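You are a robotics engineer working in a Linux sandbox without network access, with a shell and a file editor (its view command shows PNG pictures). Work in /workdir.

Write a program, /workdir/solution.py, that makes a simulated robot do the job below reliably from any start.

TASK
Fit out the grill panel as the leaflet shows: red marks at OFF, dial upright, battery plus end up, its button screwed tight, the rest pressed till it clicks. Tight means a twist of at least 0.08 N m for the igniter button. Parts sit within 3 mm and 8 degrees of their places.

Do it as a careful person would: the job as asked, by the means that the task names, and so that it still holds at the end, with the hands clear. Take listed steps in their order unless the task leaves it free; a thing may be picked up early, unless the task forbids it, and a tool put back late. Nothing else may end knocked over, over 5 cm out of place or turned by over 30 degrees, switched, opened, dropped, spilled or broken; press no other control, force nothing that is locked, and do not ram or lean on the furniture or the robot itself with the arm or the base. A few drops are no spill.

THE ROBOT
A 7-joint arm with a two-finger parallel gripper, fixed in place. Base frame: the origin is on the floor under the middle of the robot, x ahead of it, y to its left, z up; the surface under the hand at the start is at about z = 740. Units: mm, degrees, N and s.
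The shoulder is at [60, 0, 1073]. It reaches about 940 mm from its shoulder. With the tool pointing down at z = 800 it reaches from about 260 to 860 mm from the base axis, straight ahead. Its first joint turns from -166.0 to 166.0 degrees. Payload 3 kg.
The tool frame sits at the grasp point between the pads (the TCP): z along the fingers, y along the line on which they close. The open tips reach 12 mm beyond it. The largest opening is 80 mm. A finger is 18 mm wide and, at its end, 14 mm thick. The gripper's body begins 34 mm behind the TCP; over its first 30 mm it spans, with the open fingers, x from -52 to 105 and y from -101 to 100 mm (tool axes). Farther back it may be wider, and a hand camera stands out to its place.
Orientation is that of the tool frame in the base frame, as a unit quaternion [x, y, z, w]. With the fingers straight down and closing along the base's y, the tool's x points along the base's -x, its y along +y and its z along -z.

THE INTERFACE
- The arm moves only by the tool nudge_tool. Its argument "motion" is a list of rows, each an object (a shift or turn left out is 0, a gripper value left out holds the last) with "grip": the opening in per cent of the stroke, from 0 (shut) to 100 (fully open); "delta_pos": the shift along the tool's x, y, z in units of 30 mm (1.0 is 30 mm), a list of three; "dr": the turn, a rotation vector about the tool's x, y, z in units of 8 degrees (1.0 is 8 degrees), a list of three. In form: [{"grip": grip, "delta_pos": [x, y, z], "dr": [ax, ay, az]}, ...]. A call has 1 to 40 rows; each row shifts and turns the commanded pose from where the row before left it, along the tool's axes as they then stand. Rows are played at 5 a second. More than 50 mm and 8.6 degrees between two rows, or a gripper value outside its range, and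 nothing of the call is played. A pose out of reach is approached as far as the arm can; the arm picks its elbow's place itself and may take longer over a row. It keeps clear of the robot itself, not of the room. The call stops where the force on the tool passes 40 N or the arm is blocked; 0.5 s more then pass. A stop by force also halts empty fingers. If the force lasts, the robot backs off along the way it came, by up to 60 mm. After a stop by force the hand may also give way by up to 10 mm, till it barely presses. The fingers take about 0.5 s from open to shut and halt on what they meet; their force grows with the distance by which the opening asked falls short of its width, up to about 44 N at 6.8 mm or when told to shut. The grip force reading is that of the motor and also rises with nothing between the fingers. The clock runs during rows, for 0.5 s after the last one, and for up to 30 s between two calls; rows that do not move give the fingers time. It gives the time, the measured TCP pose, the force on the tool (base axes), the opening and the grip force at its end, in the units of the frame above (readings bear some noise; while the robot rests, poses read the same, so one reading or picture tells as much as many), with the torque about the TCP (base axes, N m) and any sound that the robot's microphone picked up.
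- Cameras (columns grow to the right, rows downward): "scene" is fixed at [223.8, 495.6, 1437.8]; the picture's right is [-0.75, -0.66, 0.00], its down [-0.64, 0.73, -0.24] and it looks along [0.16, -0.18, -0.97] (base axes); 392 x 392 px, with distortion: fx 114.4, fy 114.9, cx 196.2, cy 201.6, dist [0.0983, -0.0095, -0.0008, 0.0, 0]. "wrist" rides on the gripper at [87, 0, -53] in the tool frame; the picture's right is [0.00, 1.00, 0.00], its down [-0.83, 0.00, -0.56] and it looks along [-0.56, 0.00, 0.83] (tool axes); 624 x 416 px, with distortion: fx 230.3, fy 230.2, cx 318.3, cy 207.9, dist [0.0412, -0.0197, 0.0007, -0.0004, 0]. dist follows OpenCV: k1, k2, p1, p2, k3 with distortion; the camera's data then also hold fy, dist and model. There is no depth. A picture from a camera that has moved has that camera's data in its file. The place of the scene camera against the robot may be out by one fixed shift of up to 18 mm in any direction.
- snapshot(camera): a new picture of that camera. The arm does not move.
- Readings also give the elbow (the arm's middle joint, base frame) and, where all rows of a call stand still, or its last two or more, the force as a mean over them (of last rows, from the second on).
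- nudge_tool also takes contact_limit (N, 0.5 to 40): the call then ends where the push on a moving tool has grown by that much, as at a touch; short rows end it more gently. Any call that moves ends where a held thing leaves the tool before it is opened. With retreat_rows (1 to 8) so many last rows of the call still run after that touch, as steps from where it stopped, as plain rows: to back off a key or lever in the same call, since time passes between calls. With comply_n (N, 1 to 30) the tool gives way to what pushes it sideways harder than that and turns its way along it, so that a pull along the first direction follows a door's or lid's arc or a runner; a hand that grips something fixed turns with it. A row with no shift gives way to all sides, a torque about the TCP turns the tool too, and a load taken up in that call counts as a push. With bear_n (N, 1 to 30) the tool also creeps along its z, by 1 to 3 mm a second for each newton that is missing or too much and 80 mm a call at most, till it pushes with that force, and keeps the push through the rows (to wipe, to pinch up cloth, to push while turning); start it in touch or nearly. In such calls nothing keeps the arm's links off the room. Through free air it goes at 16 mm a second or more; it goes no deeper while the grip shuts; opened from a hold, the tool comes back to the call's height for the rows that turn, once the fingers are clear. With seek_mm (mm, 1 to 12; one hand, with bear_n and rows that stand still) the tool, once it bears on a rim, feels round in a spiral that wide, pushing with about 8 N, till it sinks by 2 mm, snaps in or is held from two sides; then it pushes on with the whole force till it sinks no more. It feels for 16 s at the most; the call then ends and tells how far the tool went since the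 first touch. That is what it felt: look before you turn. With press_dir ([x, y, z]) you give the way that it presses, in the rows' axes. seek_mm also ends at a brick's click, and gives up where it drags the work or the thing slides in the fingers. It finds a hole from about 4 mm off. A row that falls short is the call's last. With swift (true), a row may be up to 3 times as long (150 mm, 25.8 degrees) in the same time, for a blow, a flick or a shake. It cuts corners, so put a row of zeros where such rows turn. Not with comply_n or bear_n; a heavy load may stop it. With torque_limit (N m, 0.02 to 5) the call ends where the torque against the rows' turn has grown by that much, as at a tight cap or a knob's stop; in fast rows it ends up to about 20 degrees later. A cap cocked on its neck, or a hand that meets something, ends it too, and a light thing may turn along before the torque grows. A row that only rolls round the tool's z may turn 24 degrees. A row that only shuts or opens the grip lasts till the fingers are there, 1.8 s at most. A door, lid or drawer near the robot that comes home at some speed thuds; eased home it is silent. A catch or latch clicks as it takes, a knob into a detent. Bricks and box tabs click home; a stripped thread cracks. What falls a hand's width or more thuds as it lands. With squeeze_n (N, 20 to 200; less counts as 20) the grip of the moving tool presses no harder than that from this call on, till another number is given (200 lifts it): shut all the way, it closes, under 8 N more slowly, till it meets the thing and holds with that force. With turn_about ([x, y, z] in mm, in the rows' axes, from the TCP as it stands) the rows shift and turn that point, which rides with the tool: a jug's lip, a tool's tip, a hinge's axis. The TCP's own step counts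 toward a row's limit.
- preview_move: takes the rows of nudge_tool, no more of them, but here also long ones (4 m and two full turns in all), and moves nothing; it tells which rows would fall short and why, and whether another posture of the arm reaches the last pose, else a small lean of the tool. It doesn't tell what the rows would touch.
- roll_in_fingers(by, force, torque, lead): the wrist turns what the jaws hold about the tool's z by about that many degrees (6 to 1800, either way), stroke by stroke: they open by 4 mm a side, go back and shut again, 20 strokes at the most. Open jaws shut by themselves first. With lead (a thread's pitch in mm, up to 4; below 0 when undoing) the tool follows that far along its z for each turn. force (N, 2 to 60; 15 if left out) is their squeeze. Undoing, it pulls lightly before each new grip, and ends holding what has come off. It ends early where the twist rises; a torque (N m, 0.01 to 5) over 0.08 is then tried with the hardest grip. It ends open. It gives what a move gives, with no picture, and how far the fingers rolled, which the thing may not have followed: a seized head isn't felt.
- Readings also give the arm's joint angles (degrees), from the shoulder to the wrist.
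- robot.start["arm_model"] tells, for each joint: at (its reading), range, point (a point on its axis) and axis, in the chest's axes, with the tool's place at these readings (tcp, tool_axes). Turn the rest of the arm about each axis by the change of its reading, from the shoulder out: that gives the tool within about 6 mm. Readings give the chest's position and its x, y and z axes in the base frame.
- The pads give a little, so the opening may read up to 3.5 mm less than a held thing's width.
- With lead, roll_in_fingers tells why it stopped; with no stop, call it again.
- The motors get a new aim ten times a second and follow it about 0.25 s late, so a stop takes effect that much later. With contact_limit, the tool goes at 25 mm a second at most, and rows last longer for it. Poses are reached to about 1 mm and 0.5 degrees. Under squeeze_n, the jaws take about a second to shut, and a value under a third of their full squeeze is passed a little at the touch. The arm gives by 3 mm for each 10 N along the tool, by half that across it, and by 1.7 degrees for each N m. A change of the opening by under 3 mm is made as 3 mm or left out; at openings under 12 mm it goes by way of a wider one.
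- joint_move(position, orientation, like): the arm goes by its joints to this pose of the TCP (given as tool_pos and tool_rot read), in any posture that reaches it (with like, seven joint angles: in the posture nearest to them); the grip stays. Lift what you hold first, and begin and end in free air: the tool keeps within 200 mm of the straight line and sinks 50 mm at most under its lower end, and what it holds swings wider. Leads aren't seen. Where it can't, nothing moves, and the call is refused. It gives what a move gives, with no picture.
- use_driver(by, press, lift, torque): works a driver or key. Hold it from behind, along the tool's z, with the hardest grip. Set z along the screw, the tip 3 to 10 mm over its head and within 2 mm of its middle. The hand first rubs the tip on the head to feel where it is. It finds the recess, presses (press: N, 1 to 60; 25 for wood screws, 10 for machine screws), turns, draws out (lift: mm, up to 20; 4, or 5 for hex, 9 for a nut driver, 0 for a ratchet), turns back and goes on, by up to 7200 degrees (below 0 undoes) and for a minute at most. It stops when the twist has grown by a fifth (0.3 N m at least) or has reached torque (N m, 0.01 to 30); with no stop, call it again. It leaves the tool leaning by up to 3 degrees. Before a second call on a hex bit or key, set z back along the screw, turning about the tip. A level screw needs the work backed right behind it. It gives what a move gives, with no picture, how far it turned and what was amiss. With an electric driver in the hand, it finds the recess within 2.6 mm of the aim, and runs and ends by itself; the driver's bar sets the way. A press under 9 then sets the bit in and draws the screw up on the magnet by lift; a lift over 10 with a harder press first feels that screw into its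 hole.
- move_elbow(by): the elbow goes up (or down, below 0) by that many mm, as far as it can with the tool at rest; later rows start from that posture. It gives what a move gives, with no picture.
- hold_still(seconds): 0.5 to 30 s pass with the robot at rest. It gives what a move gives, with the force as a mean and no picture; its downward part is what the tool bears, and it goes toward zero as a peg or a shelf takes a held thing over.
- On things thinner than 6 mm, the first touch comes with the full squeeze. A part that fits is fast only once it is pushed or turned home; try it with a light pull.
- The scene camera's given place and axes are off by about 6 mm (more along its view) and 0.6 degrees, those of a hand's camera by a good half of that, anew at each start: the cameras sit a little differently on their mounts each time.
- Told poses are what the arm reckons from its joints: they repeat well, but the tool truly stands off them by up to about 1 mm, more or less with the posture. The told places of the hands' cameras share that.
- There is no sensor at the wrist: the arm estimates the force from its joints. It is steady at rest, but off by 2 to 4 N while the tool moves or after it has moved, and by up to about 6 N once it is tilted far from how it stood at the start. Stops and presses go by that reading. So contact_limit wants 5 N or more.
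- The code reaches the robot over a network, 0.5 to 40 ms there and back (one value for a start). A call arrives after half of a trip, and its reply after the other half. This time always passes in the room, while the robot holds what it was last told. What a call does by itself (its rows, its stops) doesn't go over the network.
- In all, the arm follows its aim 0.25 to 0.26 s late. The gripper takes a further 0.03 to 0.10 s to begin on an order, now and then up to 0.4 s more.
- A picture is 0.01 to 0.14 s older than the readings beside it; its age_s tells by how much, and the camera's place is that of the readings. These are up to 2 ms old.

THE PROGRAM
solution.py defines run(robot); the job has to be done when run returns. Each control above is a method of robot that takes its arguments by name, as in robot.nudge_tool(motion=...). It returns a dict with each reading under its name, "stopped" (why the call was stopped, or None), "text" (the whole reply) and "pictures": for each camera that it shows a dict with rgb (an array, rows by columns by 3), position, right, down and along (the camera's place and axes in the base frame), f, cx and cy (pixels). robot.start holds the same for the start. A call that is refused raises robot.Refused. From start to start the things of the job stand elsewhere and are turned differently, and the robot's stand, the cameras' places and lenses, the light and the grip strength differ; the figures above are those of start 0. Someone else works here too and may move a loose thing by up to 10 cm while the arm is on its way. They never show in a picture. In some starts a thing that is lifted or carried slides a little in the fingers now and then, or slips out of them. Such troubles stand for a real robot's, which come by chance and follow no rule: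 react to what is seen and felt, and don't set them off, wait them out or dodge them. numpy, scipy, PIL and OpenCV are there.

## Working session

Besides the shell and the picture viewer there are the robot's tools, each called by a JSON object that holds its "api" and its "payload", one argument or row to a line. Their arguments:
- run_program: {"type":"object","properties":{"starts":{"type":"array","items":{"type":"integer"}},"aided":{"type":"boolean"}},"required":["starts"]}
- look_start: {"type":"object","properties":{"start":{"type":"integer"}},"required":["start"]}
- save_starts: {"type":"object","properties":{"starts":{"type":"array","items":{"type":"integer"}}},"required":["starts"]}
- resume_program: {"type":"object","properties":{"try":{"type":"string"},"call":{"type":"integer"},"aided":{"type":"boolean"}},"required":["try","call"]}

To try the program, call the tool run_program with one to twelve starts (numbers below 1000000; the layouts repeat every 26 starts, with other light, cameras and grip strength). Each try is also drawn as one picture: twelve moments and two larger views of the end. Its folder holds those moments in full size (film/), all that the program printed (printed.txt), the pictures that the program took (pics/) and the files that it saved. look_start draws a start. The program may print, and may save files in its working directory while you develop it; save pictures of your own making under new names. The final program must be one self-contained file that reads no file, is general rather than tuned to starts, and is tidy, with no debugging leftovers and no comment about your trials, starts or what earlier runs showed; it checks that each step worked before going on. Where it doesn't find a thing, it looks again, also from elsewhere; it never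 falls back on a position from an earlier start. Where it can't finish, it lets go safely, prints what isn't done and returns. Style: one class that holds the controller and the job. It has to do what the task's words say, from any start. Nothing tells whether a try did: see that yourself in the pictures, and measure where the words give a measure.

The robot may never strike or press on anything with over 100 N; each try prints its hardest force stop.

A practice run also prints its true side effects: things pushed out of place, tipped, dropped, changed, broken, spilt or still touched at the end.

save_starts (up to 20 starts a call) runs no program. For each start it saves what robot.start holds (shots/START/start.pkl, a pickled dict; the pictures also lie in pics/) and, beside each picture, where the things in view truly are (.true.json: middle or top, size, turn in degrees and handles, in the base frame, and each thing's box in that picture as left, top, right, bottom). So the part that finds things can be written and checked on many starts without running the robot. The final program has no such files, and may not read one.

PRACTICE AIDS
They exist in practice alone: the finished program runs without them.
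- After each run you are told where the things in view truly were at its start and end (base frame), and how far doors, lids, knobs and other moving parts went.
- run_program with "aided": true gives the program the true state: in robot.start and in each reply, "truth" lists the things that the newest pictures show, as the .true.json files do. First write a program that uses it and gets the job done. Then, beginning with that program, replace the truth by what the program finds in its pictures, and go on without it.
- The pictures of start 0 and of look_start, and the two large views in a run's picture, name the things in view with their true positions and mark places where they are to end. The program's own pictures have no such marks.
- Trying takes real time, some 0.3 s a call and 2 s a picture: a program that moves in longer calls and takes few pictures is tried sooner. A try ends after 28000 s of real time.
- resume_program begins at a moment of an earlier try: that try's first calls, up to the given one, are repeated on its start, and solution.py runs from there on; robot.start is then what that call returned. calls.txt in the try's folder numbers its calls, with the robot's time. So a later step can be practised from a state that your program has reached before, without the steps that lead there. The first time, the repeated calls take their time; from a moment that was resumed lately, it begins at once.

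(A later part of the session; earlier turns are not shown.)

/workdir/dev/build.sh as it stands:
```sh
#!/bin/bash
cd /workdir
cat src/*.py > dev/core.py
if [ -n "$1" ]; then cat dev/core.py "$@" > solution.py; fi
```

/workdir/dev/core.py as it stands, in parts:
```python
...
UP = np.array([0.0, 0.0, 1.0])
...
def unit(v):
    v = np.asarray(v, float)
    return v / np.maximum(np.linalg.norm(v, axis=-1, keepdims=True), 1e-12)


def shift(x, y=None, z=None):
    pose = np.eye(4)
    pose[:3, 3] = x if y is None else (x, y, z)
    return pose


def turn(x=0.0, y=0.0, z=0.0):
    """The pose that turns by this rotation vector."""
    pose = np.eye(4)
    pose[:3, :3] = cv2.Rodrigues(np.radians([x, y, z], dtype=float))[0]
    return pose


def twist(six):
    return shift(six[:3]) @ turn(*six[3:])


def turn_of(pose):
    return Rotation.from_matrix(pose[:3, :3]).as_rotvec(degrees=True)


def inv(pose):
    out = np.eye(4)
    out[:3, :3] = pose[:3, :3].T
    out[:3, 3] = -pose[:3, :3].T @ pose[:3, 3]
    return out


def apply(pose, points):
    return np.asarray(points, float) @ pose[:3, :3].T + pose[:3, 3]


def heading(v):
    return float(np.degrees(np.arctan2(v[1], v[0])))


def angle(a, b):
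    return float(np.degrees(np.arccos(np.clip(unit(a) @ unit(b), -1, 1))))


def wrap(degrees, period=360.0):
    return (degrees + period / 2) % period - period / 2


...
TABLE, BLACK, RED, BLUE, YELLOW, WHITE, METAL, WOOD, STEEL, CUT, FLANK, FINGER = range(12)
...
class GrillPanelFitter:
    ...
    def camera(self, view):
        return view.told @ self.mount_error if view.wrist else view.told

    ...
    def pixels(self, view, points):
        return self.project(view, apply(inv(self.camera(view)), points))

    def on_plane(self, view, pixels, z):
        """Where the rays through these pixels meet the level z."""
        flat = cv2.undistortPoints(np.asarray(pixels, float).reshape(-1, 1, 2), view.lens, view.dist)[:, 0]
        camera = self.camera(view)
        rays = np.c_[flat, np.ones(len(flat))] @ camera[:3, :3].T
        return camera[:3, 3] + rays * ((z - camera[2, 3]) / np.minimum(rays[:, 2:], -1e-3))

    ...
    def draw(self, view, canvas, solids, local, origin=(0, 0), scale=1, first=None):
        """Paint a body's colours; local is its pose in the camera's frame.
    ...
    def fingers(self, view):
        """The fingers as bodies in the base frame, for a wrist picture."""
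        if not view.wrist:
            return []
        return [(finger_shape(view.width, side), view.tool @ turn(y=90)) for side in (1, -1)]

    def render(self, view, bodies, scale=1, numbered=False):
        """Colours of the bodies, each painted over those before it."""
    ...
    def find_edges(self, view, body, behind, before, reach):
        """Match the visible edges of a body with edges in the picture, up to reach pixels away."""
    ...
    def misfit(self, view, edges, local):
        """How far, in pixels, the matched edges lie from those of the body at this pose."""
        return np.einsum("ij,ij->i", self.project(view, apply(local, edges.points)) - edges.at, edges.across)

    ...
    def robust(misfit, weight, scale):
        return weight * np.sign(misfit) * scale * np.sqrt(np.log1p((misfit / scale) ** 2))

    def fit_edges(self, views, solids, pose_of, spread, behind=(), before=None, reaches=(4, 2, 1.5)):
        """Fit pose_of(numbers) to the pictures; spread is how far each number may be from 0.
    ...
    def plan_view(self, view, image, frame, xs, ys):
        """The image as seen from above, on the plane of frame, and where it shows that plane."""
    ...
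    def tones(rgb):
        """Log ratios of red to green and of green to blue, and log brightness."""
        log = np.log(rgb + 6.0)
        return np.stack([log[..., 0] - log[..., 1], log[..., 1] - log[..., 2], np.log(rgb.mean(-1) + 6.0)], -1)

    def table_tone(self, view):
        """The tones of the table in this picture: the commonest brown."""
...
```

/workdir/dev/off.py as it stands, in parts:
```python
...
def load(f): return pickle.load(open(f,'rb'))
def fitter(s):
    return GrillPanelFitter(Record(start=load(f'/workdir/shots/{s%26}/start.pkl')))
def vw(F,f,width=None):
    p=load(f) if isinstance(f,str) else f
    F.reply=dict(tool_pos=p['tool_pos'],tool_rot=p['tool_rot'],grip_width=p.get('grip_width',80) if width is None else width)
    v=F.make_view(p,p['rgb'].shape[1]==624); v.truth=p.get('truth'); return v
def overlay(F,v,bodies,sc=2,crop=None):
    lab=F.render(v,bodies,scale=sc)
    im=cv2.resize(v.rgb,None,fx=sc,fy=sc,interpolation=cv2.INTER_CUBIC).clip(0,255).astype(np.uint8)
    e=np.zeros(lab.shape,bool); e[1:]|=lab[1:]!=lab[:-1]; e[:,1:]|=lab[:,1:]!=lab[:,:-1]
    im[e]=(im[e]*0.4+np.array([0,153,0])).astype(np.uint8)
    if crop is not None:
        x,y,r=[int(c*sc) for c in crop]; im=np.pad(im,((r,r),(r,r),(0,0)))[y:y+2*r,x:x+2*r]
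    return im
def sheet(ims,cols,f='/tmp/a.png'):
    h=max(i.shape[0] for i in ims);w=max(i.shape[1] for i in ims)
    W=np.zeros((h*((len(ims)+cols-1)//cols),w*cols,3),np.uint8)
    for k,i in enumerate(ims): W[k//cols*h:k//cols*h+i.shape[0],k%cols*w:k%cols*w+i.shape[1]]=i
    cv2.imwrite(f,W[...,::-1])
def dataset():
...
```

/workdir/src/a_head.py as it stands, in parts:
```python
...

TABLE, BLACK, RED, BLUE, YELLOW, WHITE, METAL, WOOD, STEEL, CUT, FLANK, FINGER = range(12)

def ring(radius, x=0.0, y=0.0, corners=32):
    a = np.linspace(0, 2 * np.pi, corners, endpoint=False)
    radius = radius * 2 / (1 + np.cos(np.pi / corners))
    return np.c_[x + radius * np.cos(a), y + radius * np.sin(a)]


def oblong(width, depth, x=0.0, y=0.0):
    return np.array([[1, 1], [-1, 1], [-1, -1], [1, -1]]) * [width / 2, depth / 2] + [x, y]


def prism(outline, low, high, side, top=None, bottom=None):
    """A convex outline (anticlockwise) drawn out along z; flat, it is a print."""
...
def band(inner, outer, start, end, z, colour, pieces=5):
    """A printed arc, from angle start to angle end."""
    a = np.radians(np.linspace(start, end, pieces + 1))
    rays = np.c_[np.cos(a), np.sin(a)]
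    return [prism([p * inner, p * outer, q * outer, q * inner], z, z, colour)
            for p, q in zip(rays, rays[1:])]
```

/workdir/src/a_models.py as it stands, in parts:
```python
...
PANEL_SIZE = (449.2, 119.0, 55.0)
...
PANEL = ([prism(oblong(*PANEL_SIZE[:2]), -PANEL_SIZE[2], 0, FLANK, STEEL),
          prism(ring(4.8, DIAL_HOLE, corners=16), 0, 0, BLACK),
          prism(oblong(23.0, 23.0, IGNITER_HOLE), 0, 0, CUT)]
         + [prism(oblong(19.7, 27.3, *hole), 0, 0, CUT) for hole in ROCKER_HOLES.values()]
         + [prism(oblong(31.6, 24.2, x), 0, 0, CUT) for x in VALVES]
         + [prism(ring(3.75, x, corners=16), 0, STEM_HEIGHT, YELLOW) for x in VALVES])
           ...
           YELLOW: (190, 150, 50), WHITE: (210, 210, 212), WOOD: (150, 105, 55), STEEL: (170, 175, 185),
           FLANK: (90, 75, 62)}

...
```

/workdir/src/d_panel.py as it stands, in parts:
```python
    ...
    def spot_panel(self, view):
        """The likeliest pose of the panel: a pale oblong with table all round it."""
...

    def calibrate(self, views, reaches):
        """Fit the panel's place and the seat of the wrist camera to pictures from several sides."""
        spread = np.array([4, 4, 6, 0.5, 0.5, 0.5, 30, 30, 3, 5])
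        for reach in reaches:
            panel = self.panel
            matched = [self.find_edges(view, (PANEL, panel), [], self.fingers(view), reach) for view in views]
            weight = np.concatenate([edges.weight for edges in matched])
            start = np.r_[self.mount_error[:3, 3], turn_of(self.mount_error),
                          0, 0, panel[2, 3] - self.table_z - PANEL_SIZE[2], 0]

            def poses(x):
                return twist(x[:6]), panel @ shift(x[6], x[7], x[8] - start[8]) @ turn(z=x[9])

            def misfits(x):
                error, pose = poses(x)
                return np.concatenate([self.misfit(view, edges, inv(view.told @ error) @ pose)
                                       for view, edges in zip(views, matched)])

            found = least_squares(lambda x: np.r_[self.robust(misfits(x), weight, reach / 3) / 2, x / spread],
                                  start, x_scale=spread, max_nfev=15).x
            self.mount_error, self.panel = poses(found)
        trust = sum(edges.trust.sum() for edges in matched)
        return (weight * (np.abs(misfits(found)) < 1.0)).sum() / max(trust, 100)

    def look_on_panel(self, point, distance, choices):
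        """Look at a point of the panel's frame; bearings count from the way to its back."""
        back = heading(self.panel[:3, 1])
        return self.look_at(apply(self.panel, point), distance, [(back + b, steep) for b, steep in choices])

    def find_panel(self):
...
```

View /tmp/a.png

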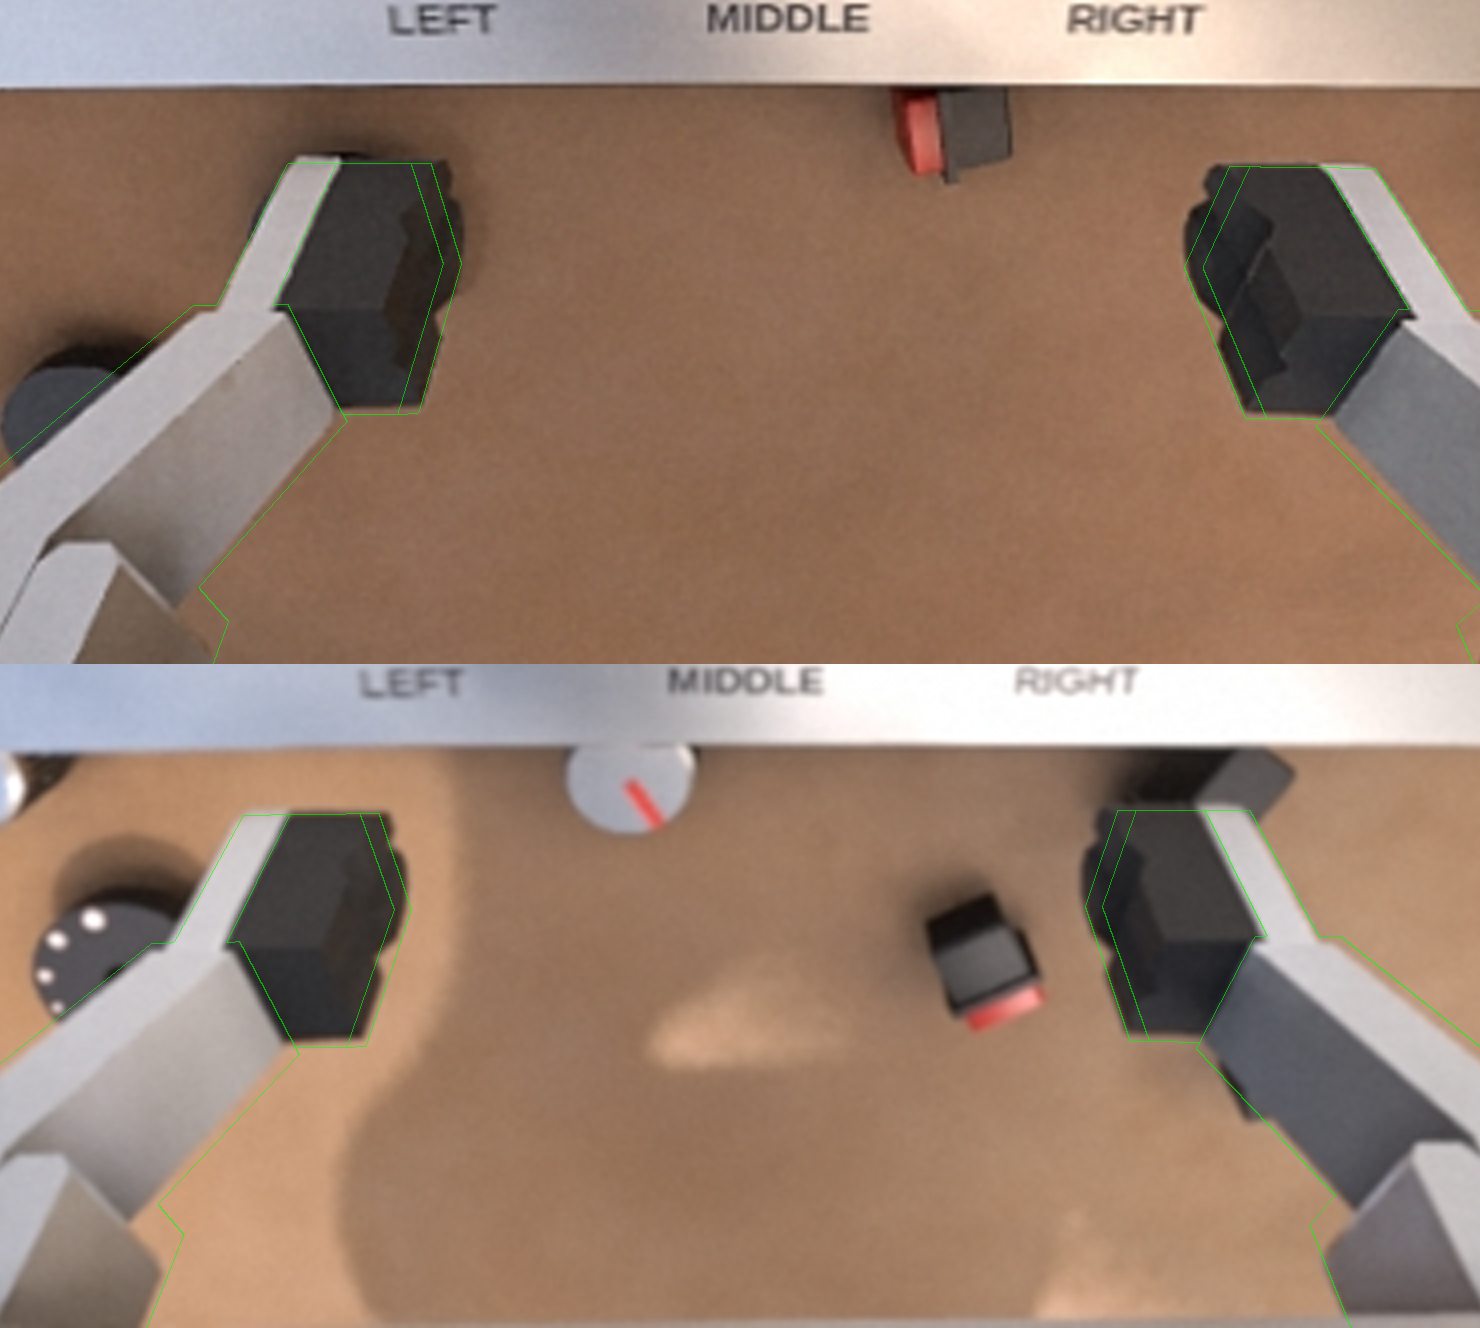

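```bash
cd /workdir; python3 - <<'E'
s=open('src/a_models.py').read()
s=s.replace("(5.7, ","(6.2, ")
open('src/a_models.py','w').write(s)
s=open('src/d_panel.py').read()
a=s.index("    def calibrate("); b=s.index("    def look_on_panel")
s=s[:a]+'''    def calibrate(self, views, reaches):
        """Fit the panel's place and the seat of the wrist camera to pictures from several sides."""
        spread = np.array([4, 4, 6, 0.5, 0.5, 0.5, 30, 30, 1, 5])
        for reach in reaches:
            panel = self.panel
            matched = [(view, None, self.find_edges(view, (PANEL, panel), [], self.fingers(view), reach))
                       for view in views]
            if len(views) > 2:
                matched += [(view, body[1], self.find_edges(view, body, [], [], reach))
                            for view in views for body in self.fingers(view)]
            weight = np.concatenate([edges.weight for _, _, edges in matched])
            start = np.r_[self.mount_error[:3, 3], turn_of(self.mount_error),
                          0, 0, panel[2, 3] - self.table_z - PANEL_SIZE[2], 0]

            def poses(x):
                return twist(x[:6]), panel @ shift(x[6], x[7], x[8] - start[8]) @ turn(z=x[9])

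            def misfits(x):
                error, pose = poses(x)
                return np.concatenate([self.misfit(view, edges, inv(view.told @ error) @ (pose if at is None else at))
                                       for view, at, edges in matched])

            found = least_squares(lambda x: np.r_[self.robust(misfits(x), weight, reach / 3) / 4, x / spread],
                                  start, x_scale=spread, max_nfev=15).x
            self.mount_error, self.panel = poses(found)
        trust = sum(edges.trust.sum() for _, _, edges in matched)
        return (weight * (np.abs(misfits(found)) < 1.0)).sum() / max(trust, 100)

'''+s[b:]
open('src/d_panel.py','w').write(s)
E
dev/build.sh; cat > /tmp/t1.py <<'E'
exec(open('/workdir/dev/off.py').read())
for r,F,V,T in dataset():
    m=F.mount_error; F.mount_error=np.eye(4); sc,F.panel=F.spot_panel(V[0]); s0=F.calibrate(V[:1],(6,4,2))
    for n in range(2,7): s=F.calibrate(V[:n],(10,5,2.5))
    s2=F.calibrate(V[:6],(2,1.5))
    print(r,np.array([sc,s0,s,s2]),F.panel[:3,3],round(heading(F.panel[:3,0]),2),(inv(m)@F.mount_error)[:3,3],turn_of(inv(m)@F.mount_error))
F=fitter(23)
V=[vw(F,f'runs/004_start23/s{k:03d}.pkl') for k in range(1,10)]+[vw(F,f'runs/005_start23/stem{k}.pkl') for k in (1,2)]
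ss=[F.spot_panel(v) for v in V]; print([round(s[0],2) for s in ss]); F.panel=max(ss,key=lambda s:s[0])[1]
print(F.calibrate([V[int(np.argmax([s[0] for s in ss]))]],(6,4)),F.calibrate(V,(12,12,8,5,3,2,1.5)),F.panel[:3,3],F.mount_error[:3,3])
pickle.dump((F.mount_error,F.panel),open('dev/cal23.pkl','wb'))
ims=[]
for n in 'hous red bez knob therm butt batt'.split():
    for k in range(4):
        v=vw(F,f'runs/005_start23/{n}{k}.pkl'); 
        ims.append(cv2.resize((255*(v.rgb[208-55:208+55,318-60:318+60]/255)**0.75).astype(np.uint8)[::-1,::-1],None,fx=2,fy=2,interpolation=cv2.INTER_CUBIC))
sheet([ims[i*4+k] for k in range(4) for i in range(7)],7)
E
python3 /tmp/t1.py
```

```text
runs/013_start27 [0.79 0.92 0.86 0.85] [567.38 -66.11 794.92] -90.01 [-0.23 -0.2   0.09] [-0.04  0.05 -0.  ]
runs/013_start30 [0.78 0.9  0.85 0.84] [497.8  454.76 794.42] -44.94 [0.05 0.11 0.43] [ 0.09 -0.02 -0.01]
runs/013_start32 [0.81 0.92 0.84 0.83] [567.52   5.32 794.65] -90.07 [0.04 0.11 0.44] [ 0.07 -0.01  0.01]
runs/013_start34 [0.81 0.87 0.85 0.83] [547.83 404.62 794.83] -44.92 [-0.39  0.15  0.22] [ 0.04  0.06 -0.11]
runs/013_start35 [0.81 0.9  0.82 0.8 ] [447.23 454.42 794.98] -44.97 [ 0.19 -0.61  0.15] [-0.19 -0.05  0.01]
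runs/013_start39 [0.85 0.91 0.84 0.83] [ 504.1  -448.08  794.48] -134.97 [-0.04 -0.17  0.51] [ 0.01  0.   -0.03]
runs/013_start41 [0.83 0.91 0.83 0.81] [ 602.06 -101.64  794.44] -89.88 [-0.46  0.06  0.58] [ 0.04  0.08 -0.14]
runs/013_start44 [0.81 0.91 0.85 0.82] [602.41  41.48 794.78] -90.0 [ 0.17 -0.46  0.28] [-0.09 -0.02  0.1 ]
runs/013_start47 [0.79 0.9  0.86 0.84] [497.75 404.43 794.94] -44.92 [-0.49 -0.18  0.05] [-0.02  0.1  -0.06]
runs/013_start50 [0.86 0.85 0.83 0.82] [497.35 504.97 794.7 ] -44.86 [-0.24  0.13  0.37] [ 0.04  0.03 -0.09]
[0.82, 0.42, 0.31, 0.34, 0.37, 0.39, 0.8, 0.63, 0.6, 0.48, 0.56]
0.915129151291513 0.6307367545138731 [567.2  -64.55 796.02] [-2.67 -0.24  6.72]
```

View /tmp/a.png

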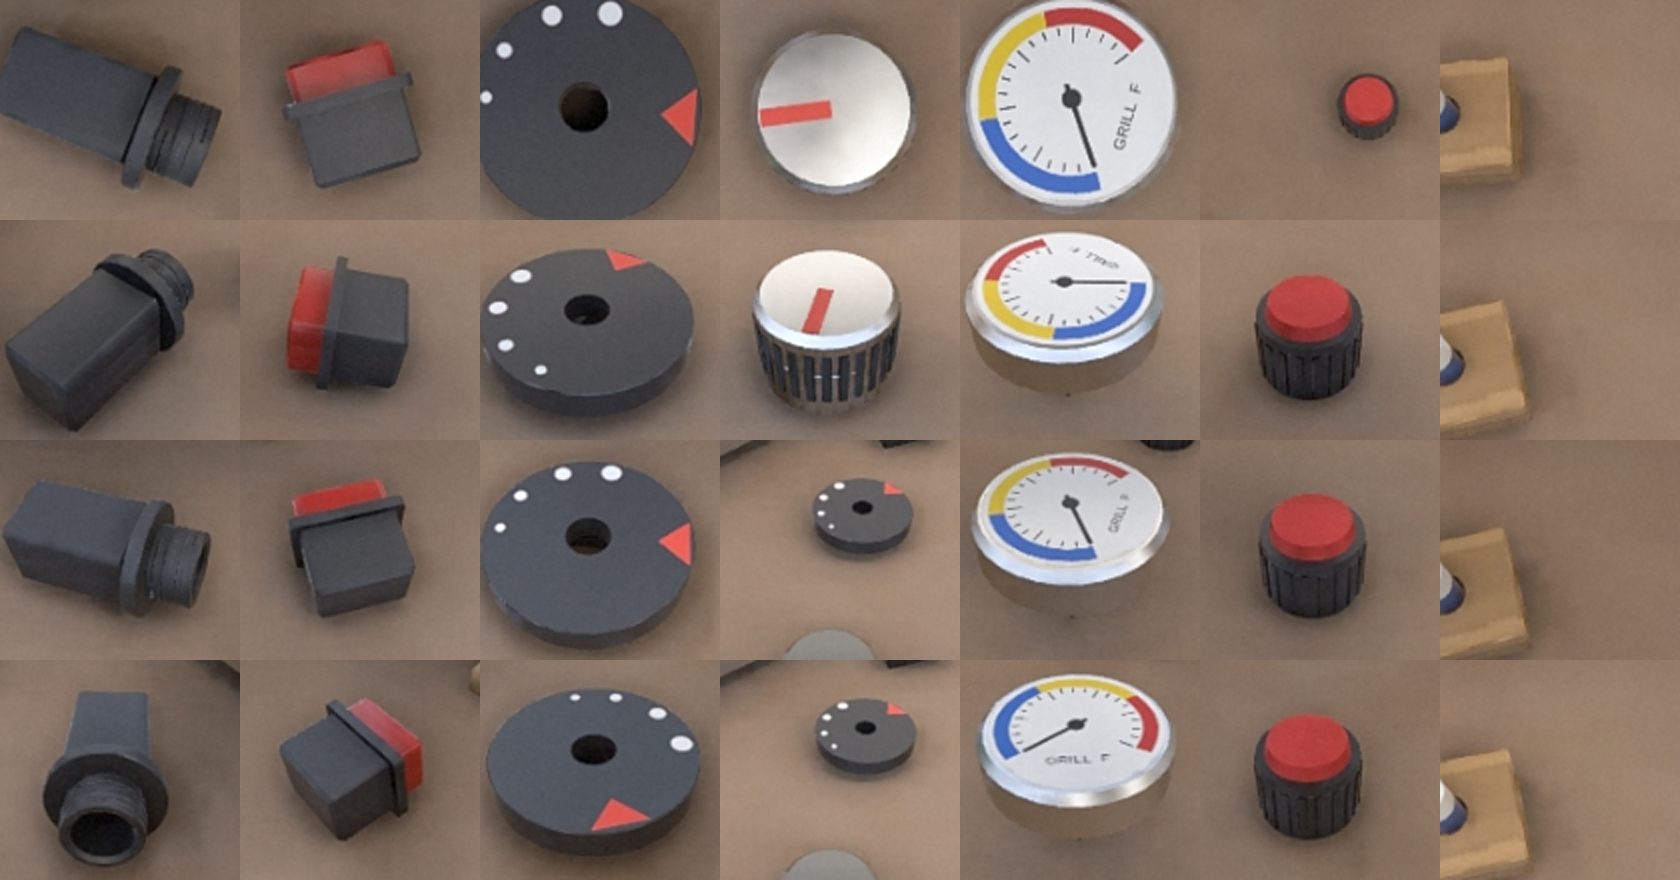

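```bash
cd /workdir; cat > /tmp/t1.py <<'E'
exec(open('/workdir/dev/off.py').read())
F=fitter(23); F.mount_error,F.panel=load('dev/cal23.pkl')
T={}
for f in glob.glob('shots/23/pics/*.true.json'):
    for t in json.load(open(f))['things']: T[(t['name'],tuple(t['centre']))]=t
def near(v,name):
    c=F.camera(v); return min([t for t in T.values() if name in t['name']],key=lambda t:angle(np.array(t['centre'])-c[:3,3],c[:3,2]))
ims=[]
def rect(v,fr,R=32):
    xs=np.arange(-R,R,R/200); im=F.plan_view(v,v.rgb,fr,xs,-xs)[0].clip(0,255); im=(255*(im/255)**0.7).astype(np.uint8).copy()
    for g in range(-30,31,10):
        k=int(round((g+R)*200/R)); im[k,::5]=(0,255,0); im[::5,k]=(0,255,0)
    return im
for n,name,z in (('bez0','bezel',755.5),('knob0','burner knob',768.5),('therm0','therm',786),('hous0','housing',757),('red0','red',755),('blue0','blue',755)):
    v=vw(F,f'runs/005_start23/{n}.pkl'); t=near(v,name); print(t)
    ims.append(rect(v,shift(*t['centre'][:2],z)@turn(z=t['yaw'])))
# side views of thermometer
for r,F,V,T in dataset():
    for t in T:
        if 'therm' in t['name'] and t['tilt'] in (90,54,180) and len(ims)<12:
            c=np.array(t['centre']); print(r,t)
            for v in V[6:]:
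                px=F.pixels(v,c[None])[0]
                if 40<px[0]<584 and 30<px[1]<300 and len(ims)<12 and t['tilt']!=54 and np.linalg.norm(F.camera(v)[:3,3]-c)<400:
                    cam=F.camera(v); z=unit(cam[:3,3]-c); x=unit(np.cross(UP,z)); fr=shift(c); fr[:3,:3]=np.c_[x,np.cross(z,x),z]
                    ims.append(rect(v,fr,40))
sheet(ims,4)
E
python3 /tmp/t1.py
```

```text
{'name': 'knob bezel', 'centre': [402.0, 21.0, 747.0], 'size': [55.0, 55.0, 15.0], 'yaw': 177.0, 'tilt': 0, 'foot_top_z': [740.0, 755.0], 'box': [235, 220, 248, 231]}
{'name': 'burner knob', 'centre': [339.0, 112.0, 754.0], 'size': [38.0, 38.0, 28.0], 'yaw': 26.0, 'tilt': 0, 'foot_top_z': [740.0, 768.0], 'box': [242, 238, 253, 250]}
{'name': 'grill thermometer', 'centre': [489.0, -453.0, 763.0], 'size': [50.0, 50.0, 46.0], 'yaw': -60.0, 'tilt': 0, 'foot_top_z': [740.0, 786.0], 'box': [254, 172, 263, 180]}
{'name': 'igniter housing', 'centre': [441.0, -77.0, 754.0], 'size': [31.0, 31.0, 52.0], 'yaw': 58.0, 'tilt': 83, 'foot_top_z': [736.0, 773.0], 'box': [236, 206, 248, 215]}
{'name': 'red rocker', 'centre': [421.0, -215.0, 751.0], 'size': [24.0, 31.0, 30.0], 'yaw': 168.0, 'tilt': 81, 'foot_top_z': [737.0, 766.0], 'box': [251, 195, 259, 202]}
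{'name': 'blue rocker', 'centre': [380.0, -129.0, 751.0], 'size': [24.0, 31.0, 30.0], 'yaw': -98.0, 'tilt': 81, 'foot_top_z': [737.0, 766.0], 'box': [254, 206, 262, 213]}
runs/013_start30 {'name': 'grill thermometer', 'centre': [725.0, 376.0, 763.0], 'size': [50.0, 50.0, 46.0], 'yaw': 3.0, 'tilt': 180, 'foot_top_z': [740.0, 786.0]}
runs/013_start35 {'name': 'grill thermometer', 'centre': [756.0, 343.0, 754.0], 'size': [50.0, 50.0, 46.0], 'yaw': 102.0, 'tilt': 54, 'foot_top_z': [713.0, 795.0]}
runs/013_start41 {'name': 'grill thermometer', 'centre': [782.0, -413.0, 765.0], 'size': [50.0, 50.0, 46.0], 'yaw': 88.0, 'tilt': 90, 'foot_top_z': [730.0, 800.0]}
runs/013_start44 {'name': 'grill thermometer', 'centre': [732.0, -184.0, 765.0], 'size': [50.0, 50.0, 46.0], 'yaw': 162.0, 'tilt': 90, 'foot_top_z': [737.0, 793.0]}
runs/013_start47 {'name': 'grill thermometer', 'centre': [828.0, 271.0, 754.0], 'size': [50.0, 50.0, 46.0], 'yaw': 12.0, 'tilt': 54, 'foot_top_z': [717.0, 791.0]}
```

View /tmp/a.png

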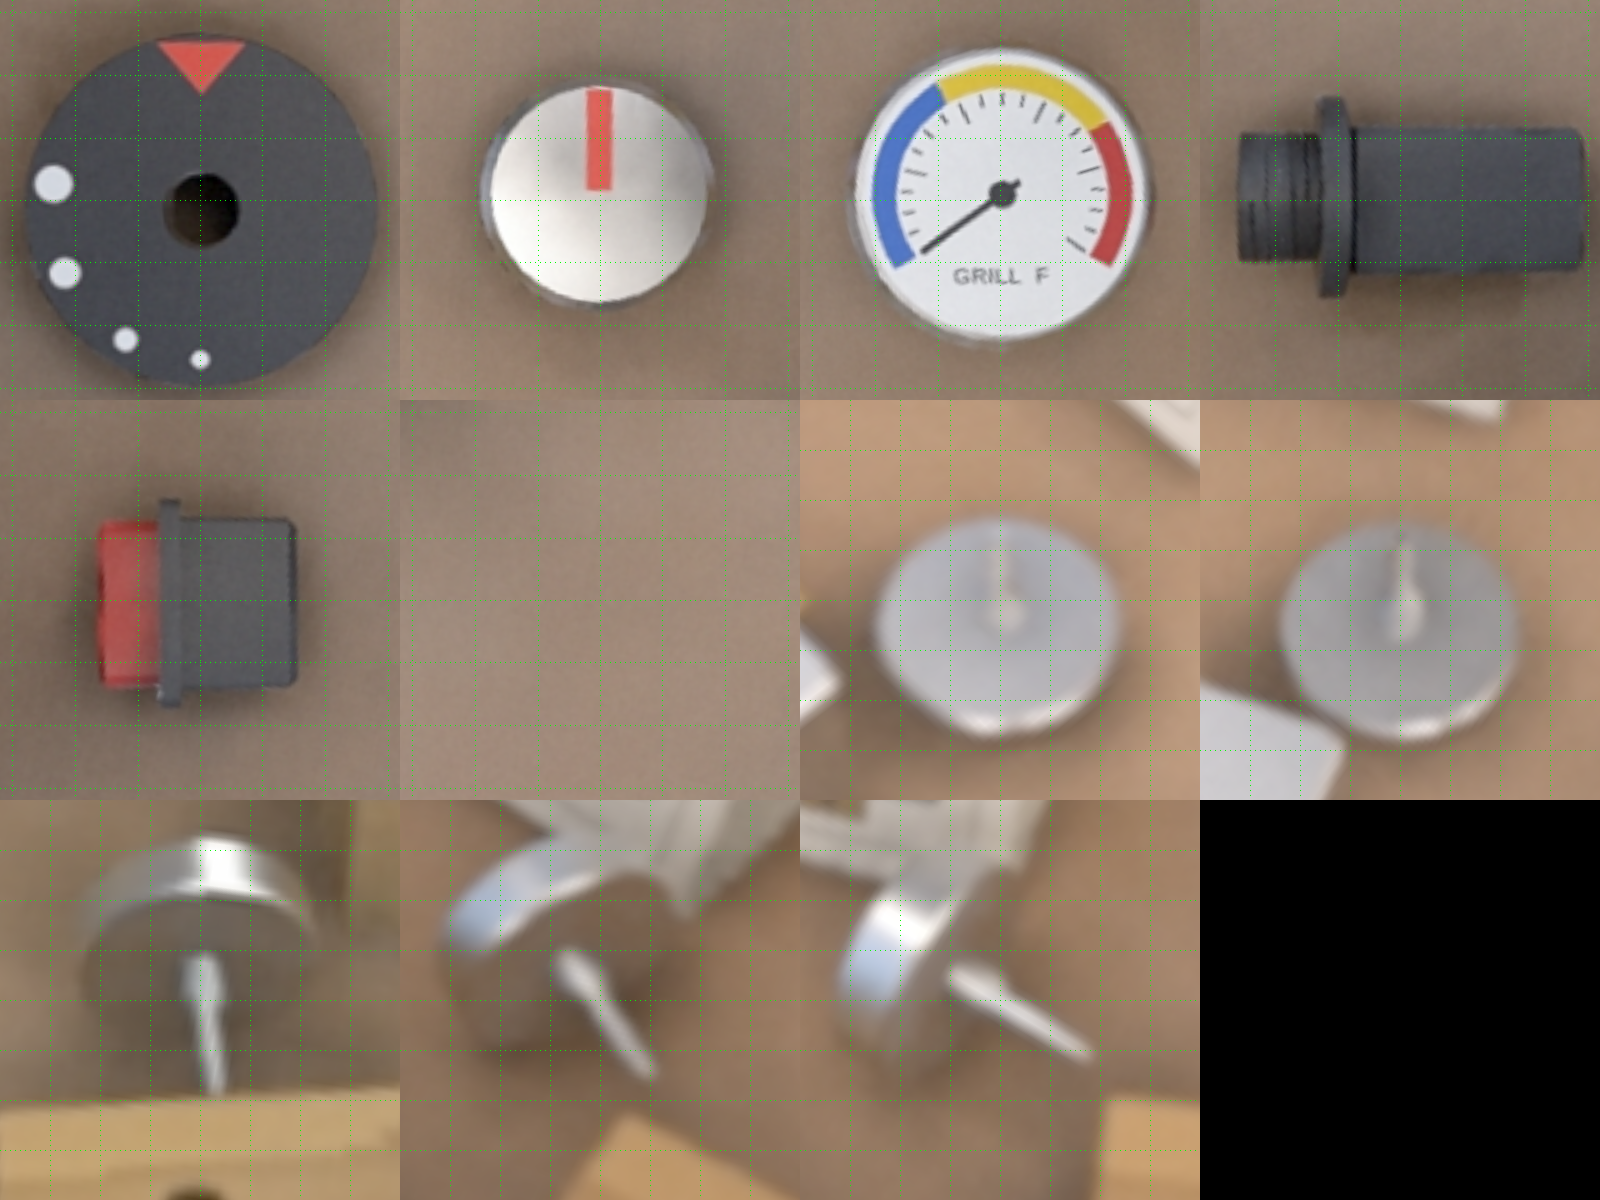

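```bash
cd /workdir; cat > src/a_parts.py <<'E'

def polar(radius, degrees):
    return radius * np.cos(np.radians(degrees)), radius * np.sin(np.radians(degrees))


def rocker_shape(colour):
    return [prism(oblong(19.0, 26.0), 0, 18, BLACK), prism(oblong(24.0, 32.0), 18, 21, BLACK),
            prism(oblong(18.0, 25.5), 21, 30, colour)]


SHAPES = {
    "bezel": [prism(oblong(30, 22.6), 0, 5, BLACK), prism(ring(27.5), 5, 15, BLACK),
              prism([(0, 18.2), (7, 26.4), (-7, 26.4)], 15.3, 15.3, RED)]
    + [prism(ring(size, *polar(23.5, a), corners=12), 15.3, 15.3, WHITE)
       for size, a in ((3.0, 170), (2.5, 205), (2.0, 240), (1.5, 270))],
    "knob": [prism(ring(19.0), 0, 3, METAL), prism(ring(19.0), 3, 25, RIBS), prism(ring(18.5), 25, 27, METAL),
             prism(ring(17.3), 28, 28, STEEL), prism(oblong(4.0, 16.0, 0, 9.0), 28.2, 28.2, RED)],
    "thermometer": [prism(ring(2.0, corners=8), 0, 22, METAL), prism(ring(4.0, corners=12), 22, 33, METAL),
                    prism(ring(25.0), 33, 44.5, METAL), prism(ring(23.3), 46, 46, WHITE)]
    + band(17.3, 20.8, 119, 215, 46.1, BLUE) + band(17.3, 20.8, 35, 119, 46.1, YELLOW)
    + band(17.3, 20.8, -35, 35, 46.1, RED),
    "housing": [prism(oblong(22.0, 22.0), 0, 36, BLACK), prism(ring(15.5), 36, 40, BLACK),
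                prism(ring(10.0), 40, 52, BLACK)],
    "battery": [prism(ring(7.0, corners=16), 0, 30, BLUE), prism(ring(7.0, corners=16), 30, 49, WHITE),
                prism(ring(2.7, corners=12), 49, 50.5, METAL)],
    "button": [prism(ring(14.0), 0, 21, BLACK), prism(ring(10.5), 21, 27, RED)],
    "red rocker": rocker_shape(RED),
    "blue rocker": rocker_shape(BLUE),
    "block": [prism(oblong(140, 50), 0, 38, WOOD)]
    + [prism(ring(size, x, corners=16), 38, 38, BLACK) for size, x in ((7.5, 40), (5, -30))]}

E
sed -i 's/FLANK, FINGER = range(12)/FLANK, FINGER, RIBS = range(13)/' src/a_head.py
sed -i 's/FLANK: (90, 75, 62)}/FLANK: (90, 75, 62), RIBS: (55, 55, 58)}/' src/a_models.py
dev/build.sh; cat >> dev/off.py <<'E'
NAMES={'knob bezel':'bezel','burner knob':'knob','grill thermometer':'thermometer','igniter housing':'housing','igniter button':'button','igniter battery':'battery','parts block':'block','red rocker':'red rocker','blue rocker':'blue rocker'}
def true_pose(t):
    "approximate: tilted things are taken to lean about y"
    return shift(t['centre'])@turn(z=t['yaw'])@turn(y=-t['tilt'])@shift(0,0,-t['size'][2]/2)
def crop_at(F,v,bodies,c,R=45,size=240,draw=True):
    px=F.pixels(v,np.array([c],float))[0]; d=np.linalg.norm(F.camera(v)[:3,3]-c); r=R*230/d*(1+((px-[318,208])**2).sum()/230**2*0.5)
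    sc=size/2/r; M=np.array([[sc,0,size/2-px[0]*sc],[0,sc,size/2-px[1]*sc]])
    im=cv2.warpAffine(v.rgb,M,(size,size),flags=cv2.INTER_CUBIC).clip(0,255); im=(255*(im/255)**0.75).astype(np.uint8)
    if draw:
        lab=np.zeros((size,size),np.int32); org=px-(size/2+0.5)/sc+0.5
        for so,po in bodies: F.draw(v,lab,so,inv(F.camera(v))@po,origin=org,scale=sc)
        e=np.zeros(lab.shape,bool); e[1:]|=lab[1:]!=lab[:-1]; e[:,1:]|=lab[:,1:]!=lab[:,:-1]
        im[e]=(im[e]*0.4+np.array([0,153,0])).astype(np.uint8)
    return im
E
cat > /tmp/t1.py <<'E'
exec(open('/workdir/dev/off.py').read())
F=fitter(23); F.mount_error,F.panel=load('dev/cal23.pkl')
T={}
for f in glob.glob('shots/23/pics/*.true.json'):
    for t in json.load(open(f))['things']: T[(t['name'],tuple(t['centre']))]=t
def near(v,name):
    c=F.camera(v); return min([t for t in T.values() if name in t['name']],key=lambda t:angle(np.array(t['centre'])-c[:3,3],c[:3,2]))
ims=[]
for n,name in (('bez','bezel'),('knob','burner'),('therm','therm'),('hous','housing'),('red','red'),('butt','button')):
    V=[vw(F,f'runs/005_start23/{n}{k}.pkl') for k in range(4)]; t=near(V[1],name); S=SHAPES[NAMES[t['name']]]
    P0=true_pose(t); c=shift(0,0,t['size'][2]/2)
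    P,sh=F.fit_edges(V,S,lambda x:P0@c@twist(x)@inv(c),np.array([3,3,3,3,3,3.]),reaches=(6,4,2,2))
    print(n,sh,(P@c)[:3,3]-t['centre'],turn_of(inv(P0)@P))
    # dimension fit
    E=[F.find_edges(v,(S,P),[],F.fingers(v),2.5) for v in V]; B=np.array([(s.corners.min(0),s.corners.max(0)) for s in S]); N=min(len(S),5)
    def res(x):
        d=np.zeros((len(S),4)); d[:N]=x[6:].reshape(N,4); o=[]
        for v,e in zip(V,E):
            lo,hi=B[e.solid,0],B[e.solid,1]; u=(e.points-lo)/np.maximum(hi-lo,1e-9); D=d[e.solid]
            p=e.points+np.c_[(u[:,0]-.5)*D[:,0],(u[:,1]-.5)*D[:,1],(1-u[:,2])*D[:,2]+u[:,2]*D[:,3]]
            o.append(F.robust(F.misfit(v,Record(points=p,at=e.at,across=e.across),inv(F.camera(v))@P@c@twist(x[:6])@inv(c)),e.weight,0.7))
        return np.r_[np.concatenate(o),x[6:]*0.7,x[:6]*0.1]
    x=least_squares(res,np.zeros(6+4*N)).x; print(x[:6],'\n',x[6:].reshape(N,4))
    ims+=[crop_at(F,v,[(S,P)],np.array(t['centre']),36,280) for v in V]
sheet([ims[i*4+k] for k in range(4) for i in range(6)],6)
E
python3 /tmp/t1.py
```

```text
bez 0.4607810523039285 [-0.09  0.69  0.31] [-1.56 -0.24  1.51]
[ 0.05 -0.46 -0.16  0.52 -0.39 -1.04] 
 [[-0.   -0.    0.   -0.  ]
 [ 1.8   1.33  0.48 -0.39]
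 [ 0.54  0.38 -0.38  0.  ]
 [-0.18 -0.24  0.27 -0.  ]
 [-0.17 -0.54  0.22  0.  ]]
knob 0.6390594794088994 [0.11 2.12 1.34] [ 1.59 -0.17 -0.21]
[ 0.03 -0.26 -0.07 -1.27 -0.12  0.51] 
 [[-0.41 -0.04  0.08 -0.  ]
 [ 0.39  1.79  1.35  0.08]
 [ 0.54  0.76  0.85 -3.14]
 [-0.6  -0.59  0.22 -0.  ]
 [-0.01  0.37  0.57  0.  ]]
therm 0.45661079193548165 [ 0.23 -0.18  0.72] [-1.58 -0.2   0.5 ]
[-0.07 -0.03  0.14  0.05  0.11 -0.02] 
 [[-0.11 -0.23  0.34 -0.  ]
 [-0.   -0.    0.    0.  ]
 [ 0.08 -0.55 -0.39 -1.79]
 [ 0.32 -1.14 -0.06 -0.  ]
 [ 0.34  0.93 -0.36  0.  ]]
hous 0.5609387924779836 [0.06 0.73 0.7 ] [-0.14 -0.5   1.18]
[ 0.06  0.08  0.01 -0.05  0.16  0.38] 
 [[ 0.44 -0.43 -0.11  0.06]
 [ 0.94  0.11  0.06 -0.05]
 [-1.12  0.41  0.01  0.04]]
red 0.41018560054627334 [ 0.72  0.13 -0.01] [-0.17 -4.1  -0.81]
[ 0.44 -0.11  0.17  0.32  0.51  0.41] 
 [[-0.56 -0.12 -0.13 -0.11]
 [-0.76 -0.84 -0.38 -0.32]
 [-1.99 -0.64  0.8   0.14]]
butt 0.4713436638822361 [ 0.11  0.11 -1.6 ] [ 0.97 -1.67  1.04]
[ 0.   -0.    0.54 -0.16  0.22  3.6 ] 
 [[ 0.54  1.38  1.69 -0.47]
 [ 0.17  0.23 -0.4  -0.81]]
```

View /tmp/a.png

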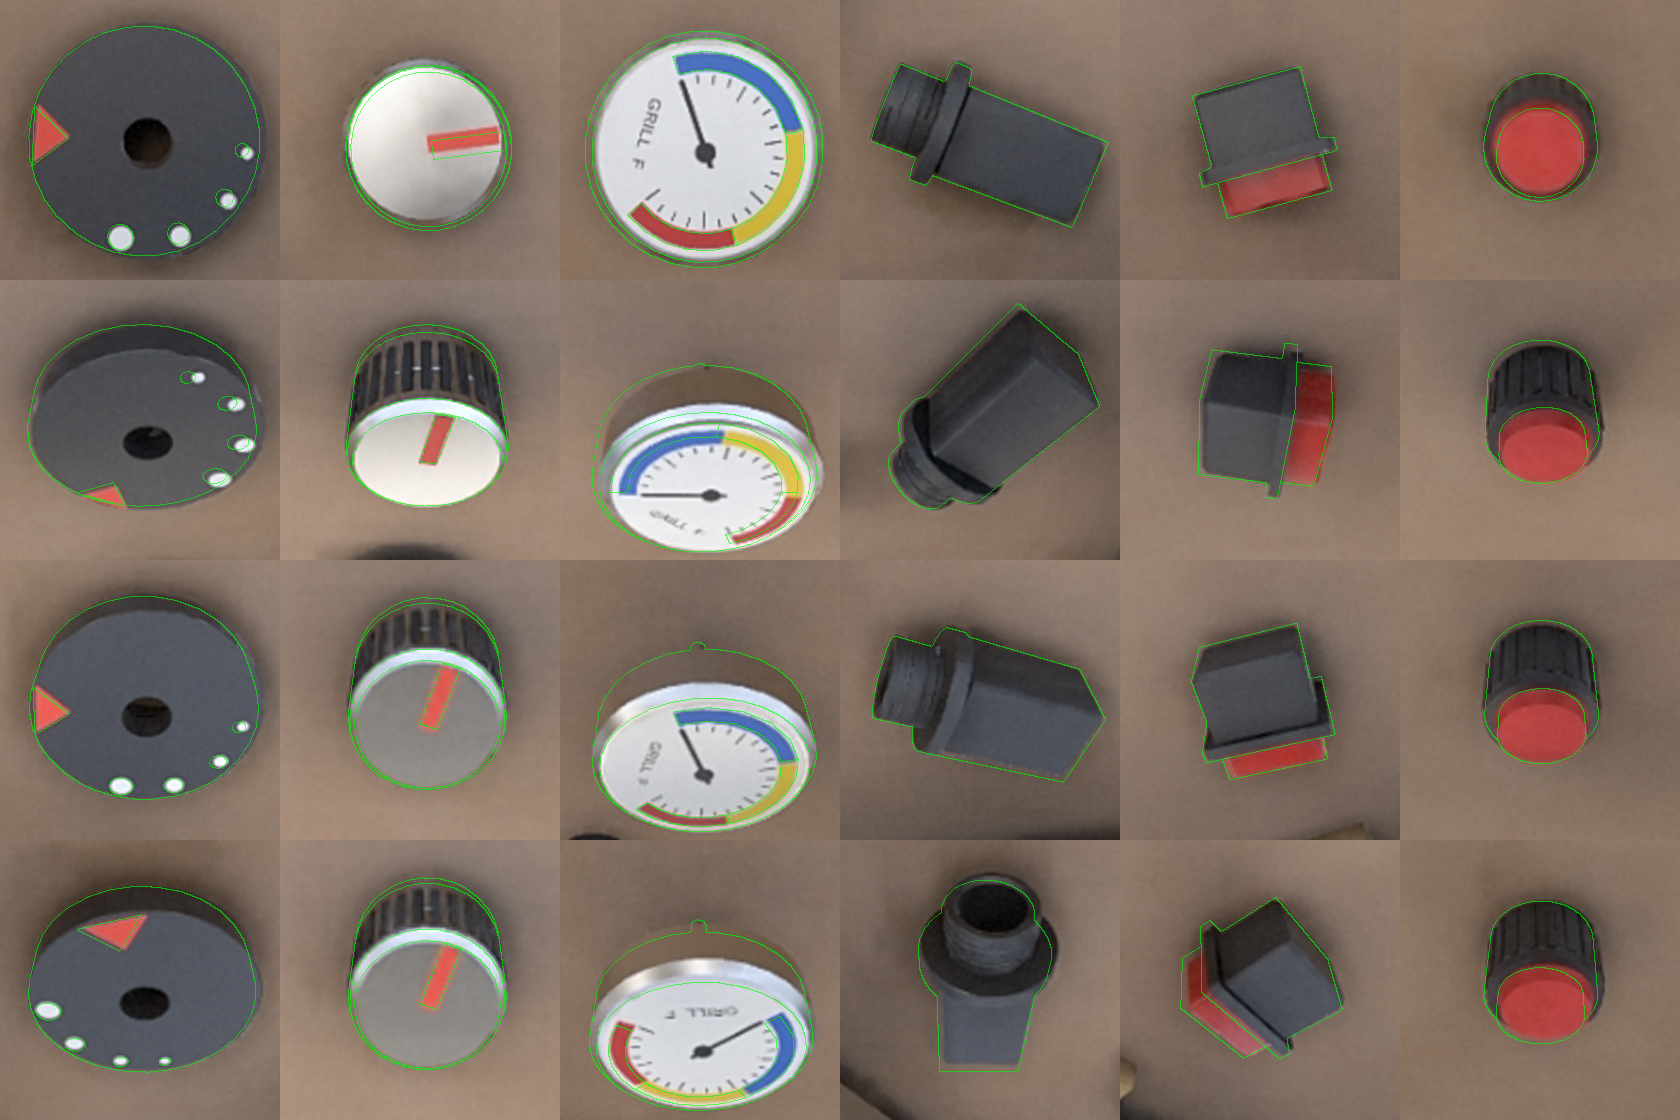

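```bash
cd /workdir; sed -i 's/prism(oblong(24.0, 32.0), 18, 21, BLACK)/prism(oblong(24.0, 31.0), 18, 21, BLACK)/; s/prism(oblong(18.0, 25.5), 21, 30, colour)/prism(oblong(17.5, 25.2), 21, 29.7, colour)/; s/prism(ring(10.0), 40, 52/prism(ring(10.2), 40, 52/; s/prism(ring(10.5), 21, 27, RED)/prism(ring(10.6), 21, 26.6, RED)/' src/a_parts.py
cat >> src/a_parts.py <<'E'
CARTONS = ((-495, 314, 3, (360, 220, 80)), (525, 325, -3, (340, 240, 70)))
FEET = [(x, y) for x in (-140, 140) for y in (-75, 75)]
E
dev/build.sh; cat > /tmp/t1.py <<'E'
exec(open('/workdir/dev/off.py').read())
import matplotlib; matplotlib.use('Agg'); import matplotlib.pyplot as plt
S={}; ims=[]; pos=[]
for r,F,V,T in dataset():
    tb=F.panel@shift(0,0,-55)
    for t in T:
        if t['name'] in NAMES: pos.append(apply(inv(tb),t['centre']))
        elif 'carton' in t['name']: print(t['name'],apply(inv(tb),t['centre']),wrap(t['yaw']-heading(tb[:3,0])),t['size']) if r[-2:] in('30','39') else 0
    bodies=[(SHAPES[NAMES[t['name']]],true_pose(t)) for t in T if t['name'] in NAMES]
    for v in V[6:]:
        eye=F.camera(v)[:3,3]
        occ=[([prism(oblong(*c[3][:2]),0,c[3][2],FLANK)],tb@shift(c[0],c[1],0)@turn(z=c[2])) for c in CARTONS]+[([prism(oblong(430,340,0,170),-10,5,FLANK)],tb@shift(5,167,0)@turn(x=54))]
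        occ+=[([prism(oblong(44,40,*f),0,8,FLANK)],tb) for f in FEET]
        lab=F.render(v,[([prism(oblong(1400,760,0,50),0,0,14)],tb)]+occ+sorted(bodies,key=lambda b:-np.linalg.norm(b[1][:3,3]-eye))+[(PANEL,F.panel)]+F.fingers(v))
        # table by geometry
        yy,xx=np.mgrid[:416,:624]; p=apply(inv(tb),F.on_plane(v,np.c_[xx.ravel(),yy.ravel()],740)).reshape(416,624,3)
        lab[lab==14]=0; lab[(lab==0)&~((np.abs(p[...,0])<640)&(p[...,1]>-300)&(p[...,1]<200))]=15
        tn=F.tones(v.rgb)-F.table_tone(v)
        for c in range(13):
            m=cv2.erode((lab==c).astype(np.uint8),np.ones((3,3) if c!=TABLE else (5,5),np.uint8))>0
            if c==TABLE: m&=(cv2.dilate(np.isin(lab,(BLACK,RIBS,WOOD,METAL)).astype(np.uint8),np.ones((41,41),np.uint8))>0)
            x=tn[m]
            if len(x): S.setdefault(c,[]).append(x[np.random.permutation(len(x))[:400]])
    if len(ims)<2: ims.append(overlay(F,V[6],occ+bodies+[(PANEL,F.panel)],1)); ims.append(overlay(F,V[9],occ+bodies+[(PANEL,F.panel)],1))
pos=np.array(pos); print(pos.min(0),pos.max(0))
fig,ax=plt.subplots(2,2,figsize=(15,11))
nm='TABLE BLACK RED BLUE YELLOW WHITE METAL WOOD STEEL CUT FLANK FINGER RIBS'.split()
for c,col in ((TABLE,'brown'),(BLACK,'k'),(RED,'r'),(BLUE,'b'),(YELLOW,'y'),(WHITE,'c'),(METAL,'m'),(WOOD,'orange'),(STEEL,'gray'),(RIBS,'g')):
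    x=np.vstack(S[c]); print(nm[c],len(x),np.percentile(x,5,0),np.median(x,0),np.percentile(x,95,0)); x=x[np.random.permutation(len(x))[:2500]]
    ax[0,0].scatter(x[:,0],x[:,1],s=1,c=col); ax[0,1].scatter(x[:,0]+x[:,1],x[:,2],s=1,c=col)
    if c in (TABLE,BLACK,WOOD,RIBS): ax[1,0].scatter(x[:,0],x[:,1],s=1,c=col); ax[1,1].scatter(x[:,0]+x[:,1],x[:,2],s=1,c=col)
plt.tight_layout(); plt.savefig('/tmp/b.png',dpi=80); sheet(ims,2)
pickle.dump(S,open('/tmp/S.pkl','wb'))
E
python3 /tmp/t1.py
```

```text
Traceback (most recent call last):
  File "/tmp/t1.py", line 2, in <module>
    import matplotlib; matplotlib.use('Agg'); import matplotlib.pyplot as plt
    ^^^^^^^^^^^^^^^^^
ModuleNotFoundError: No module named 'matplotlib'
```

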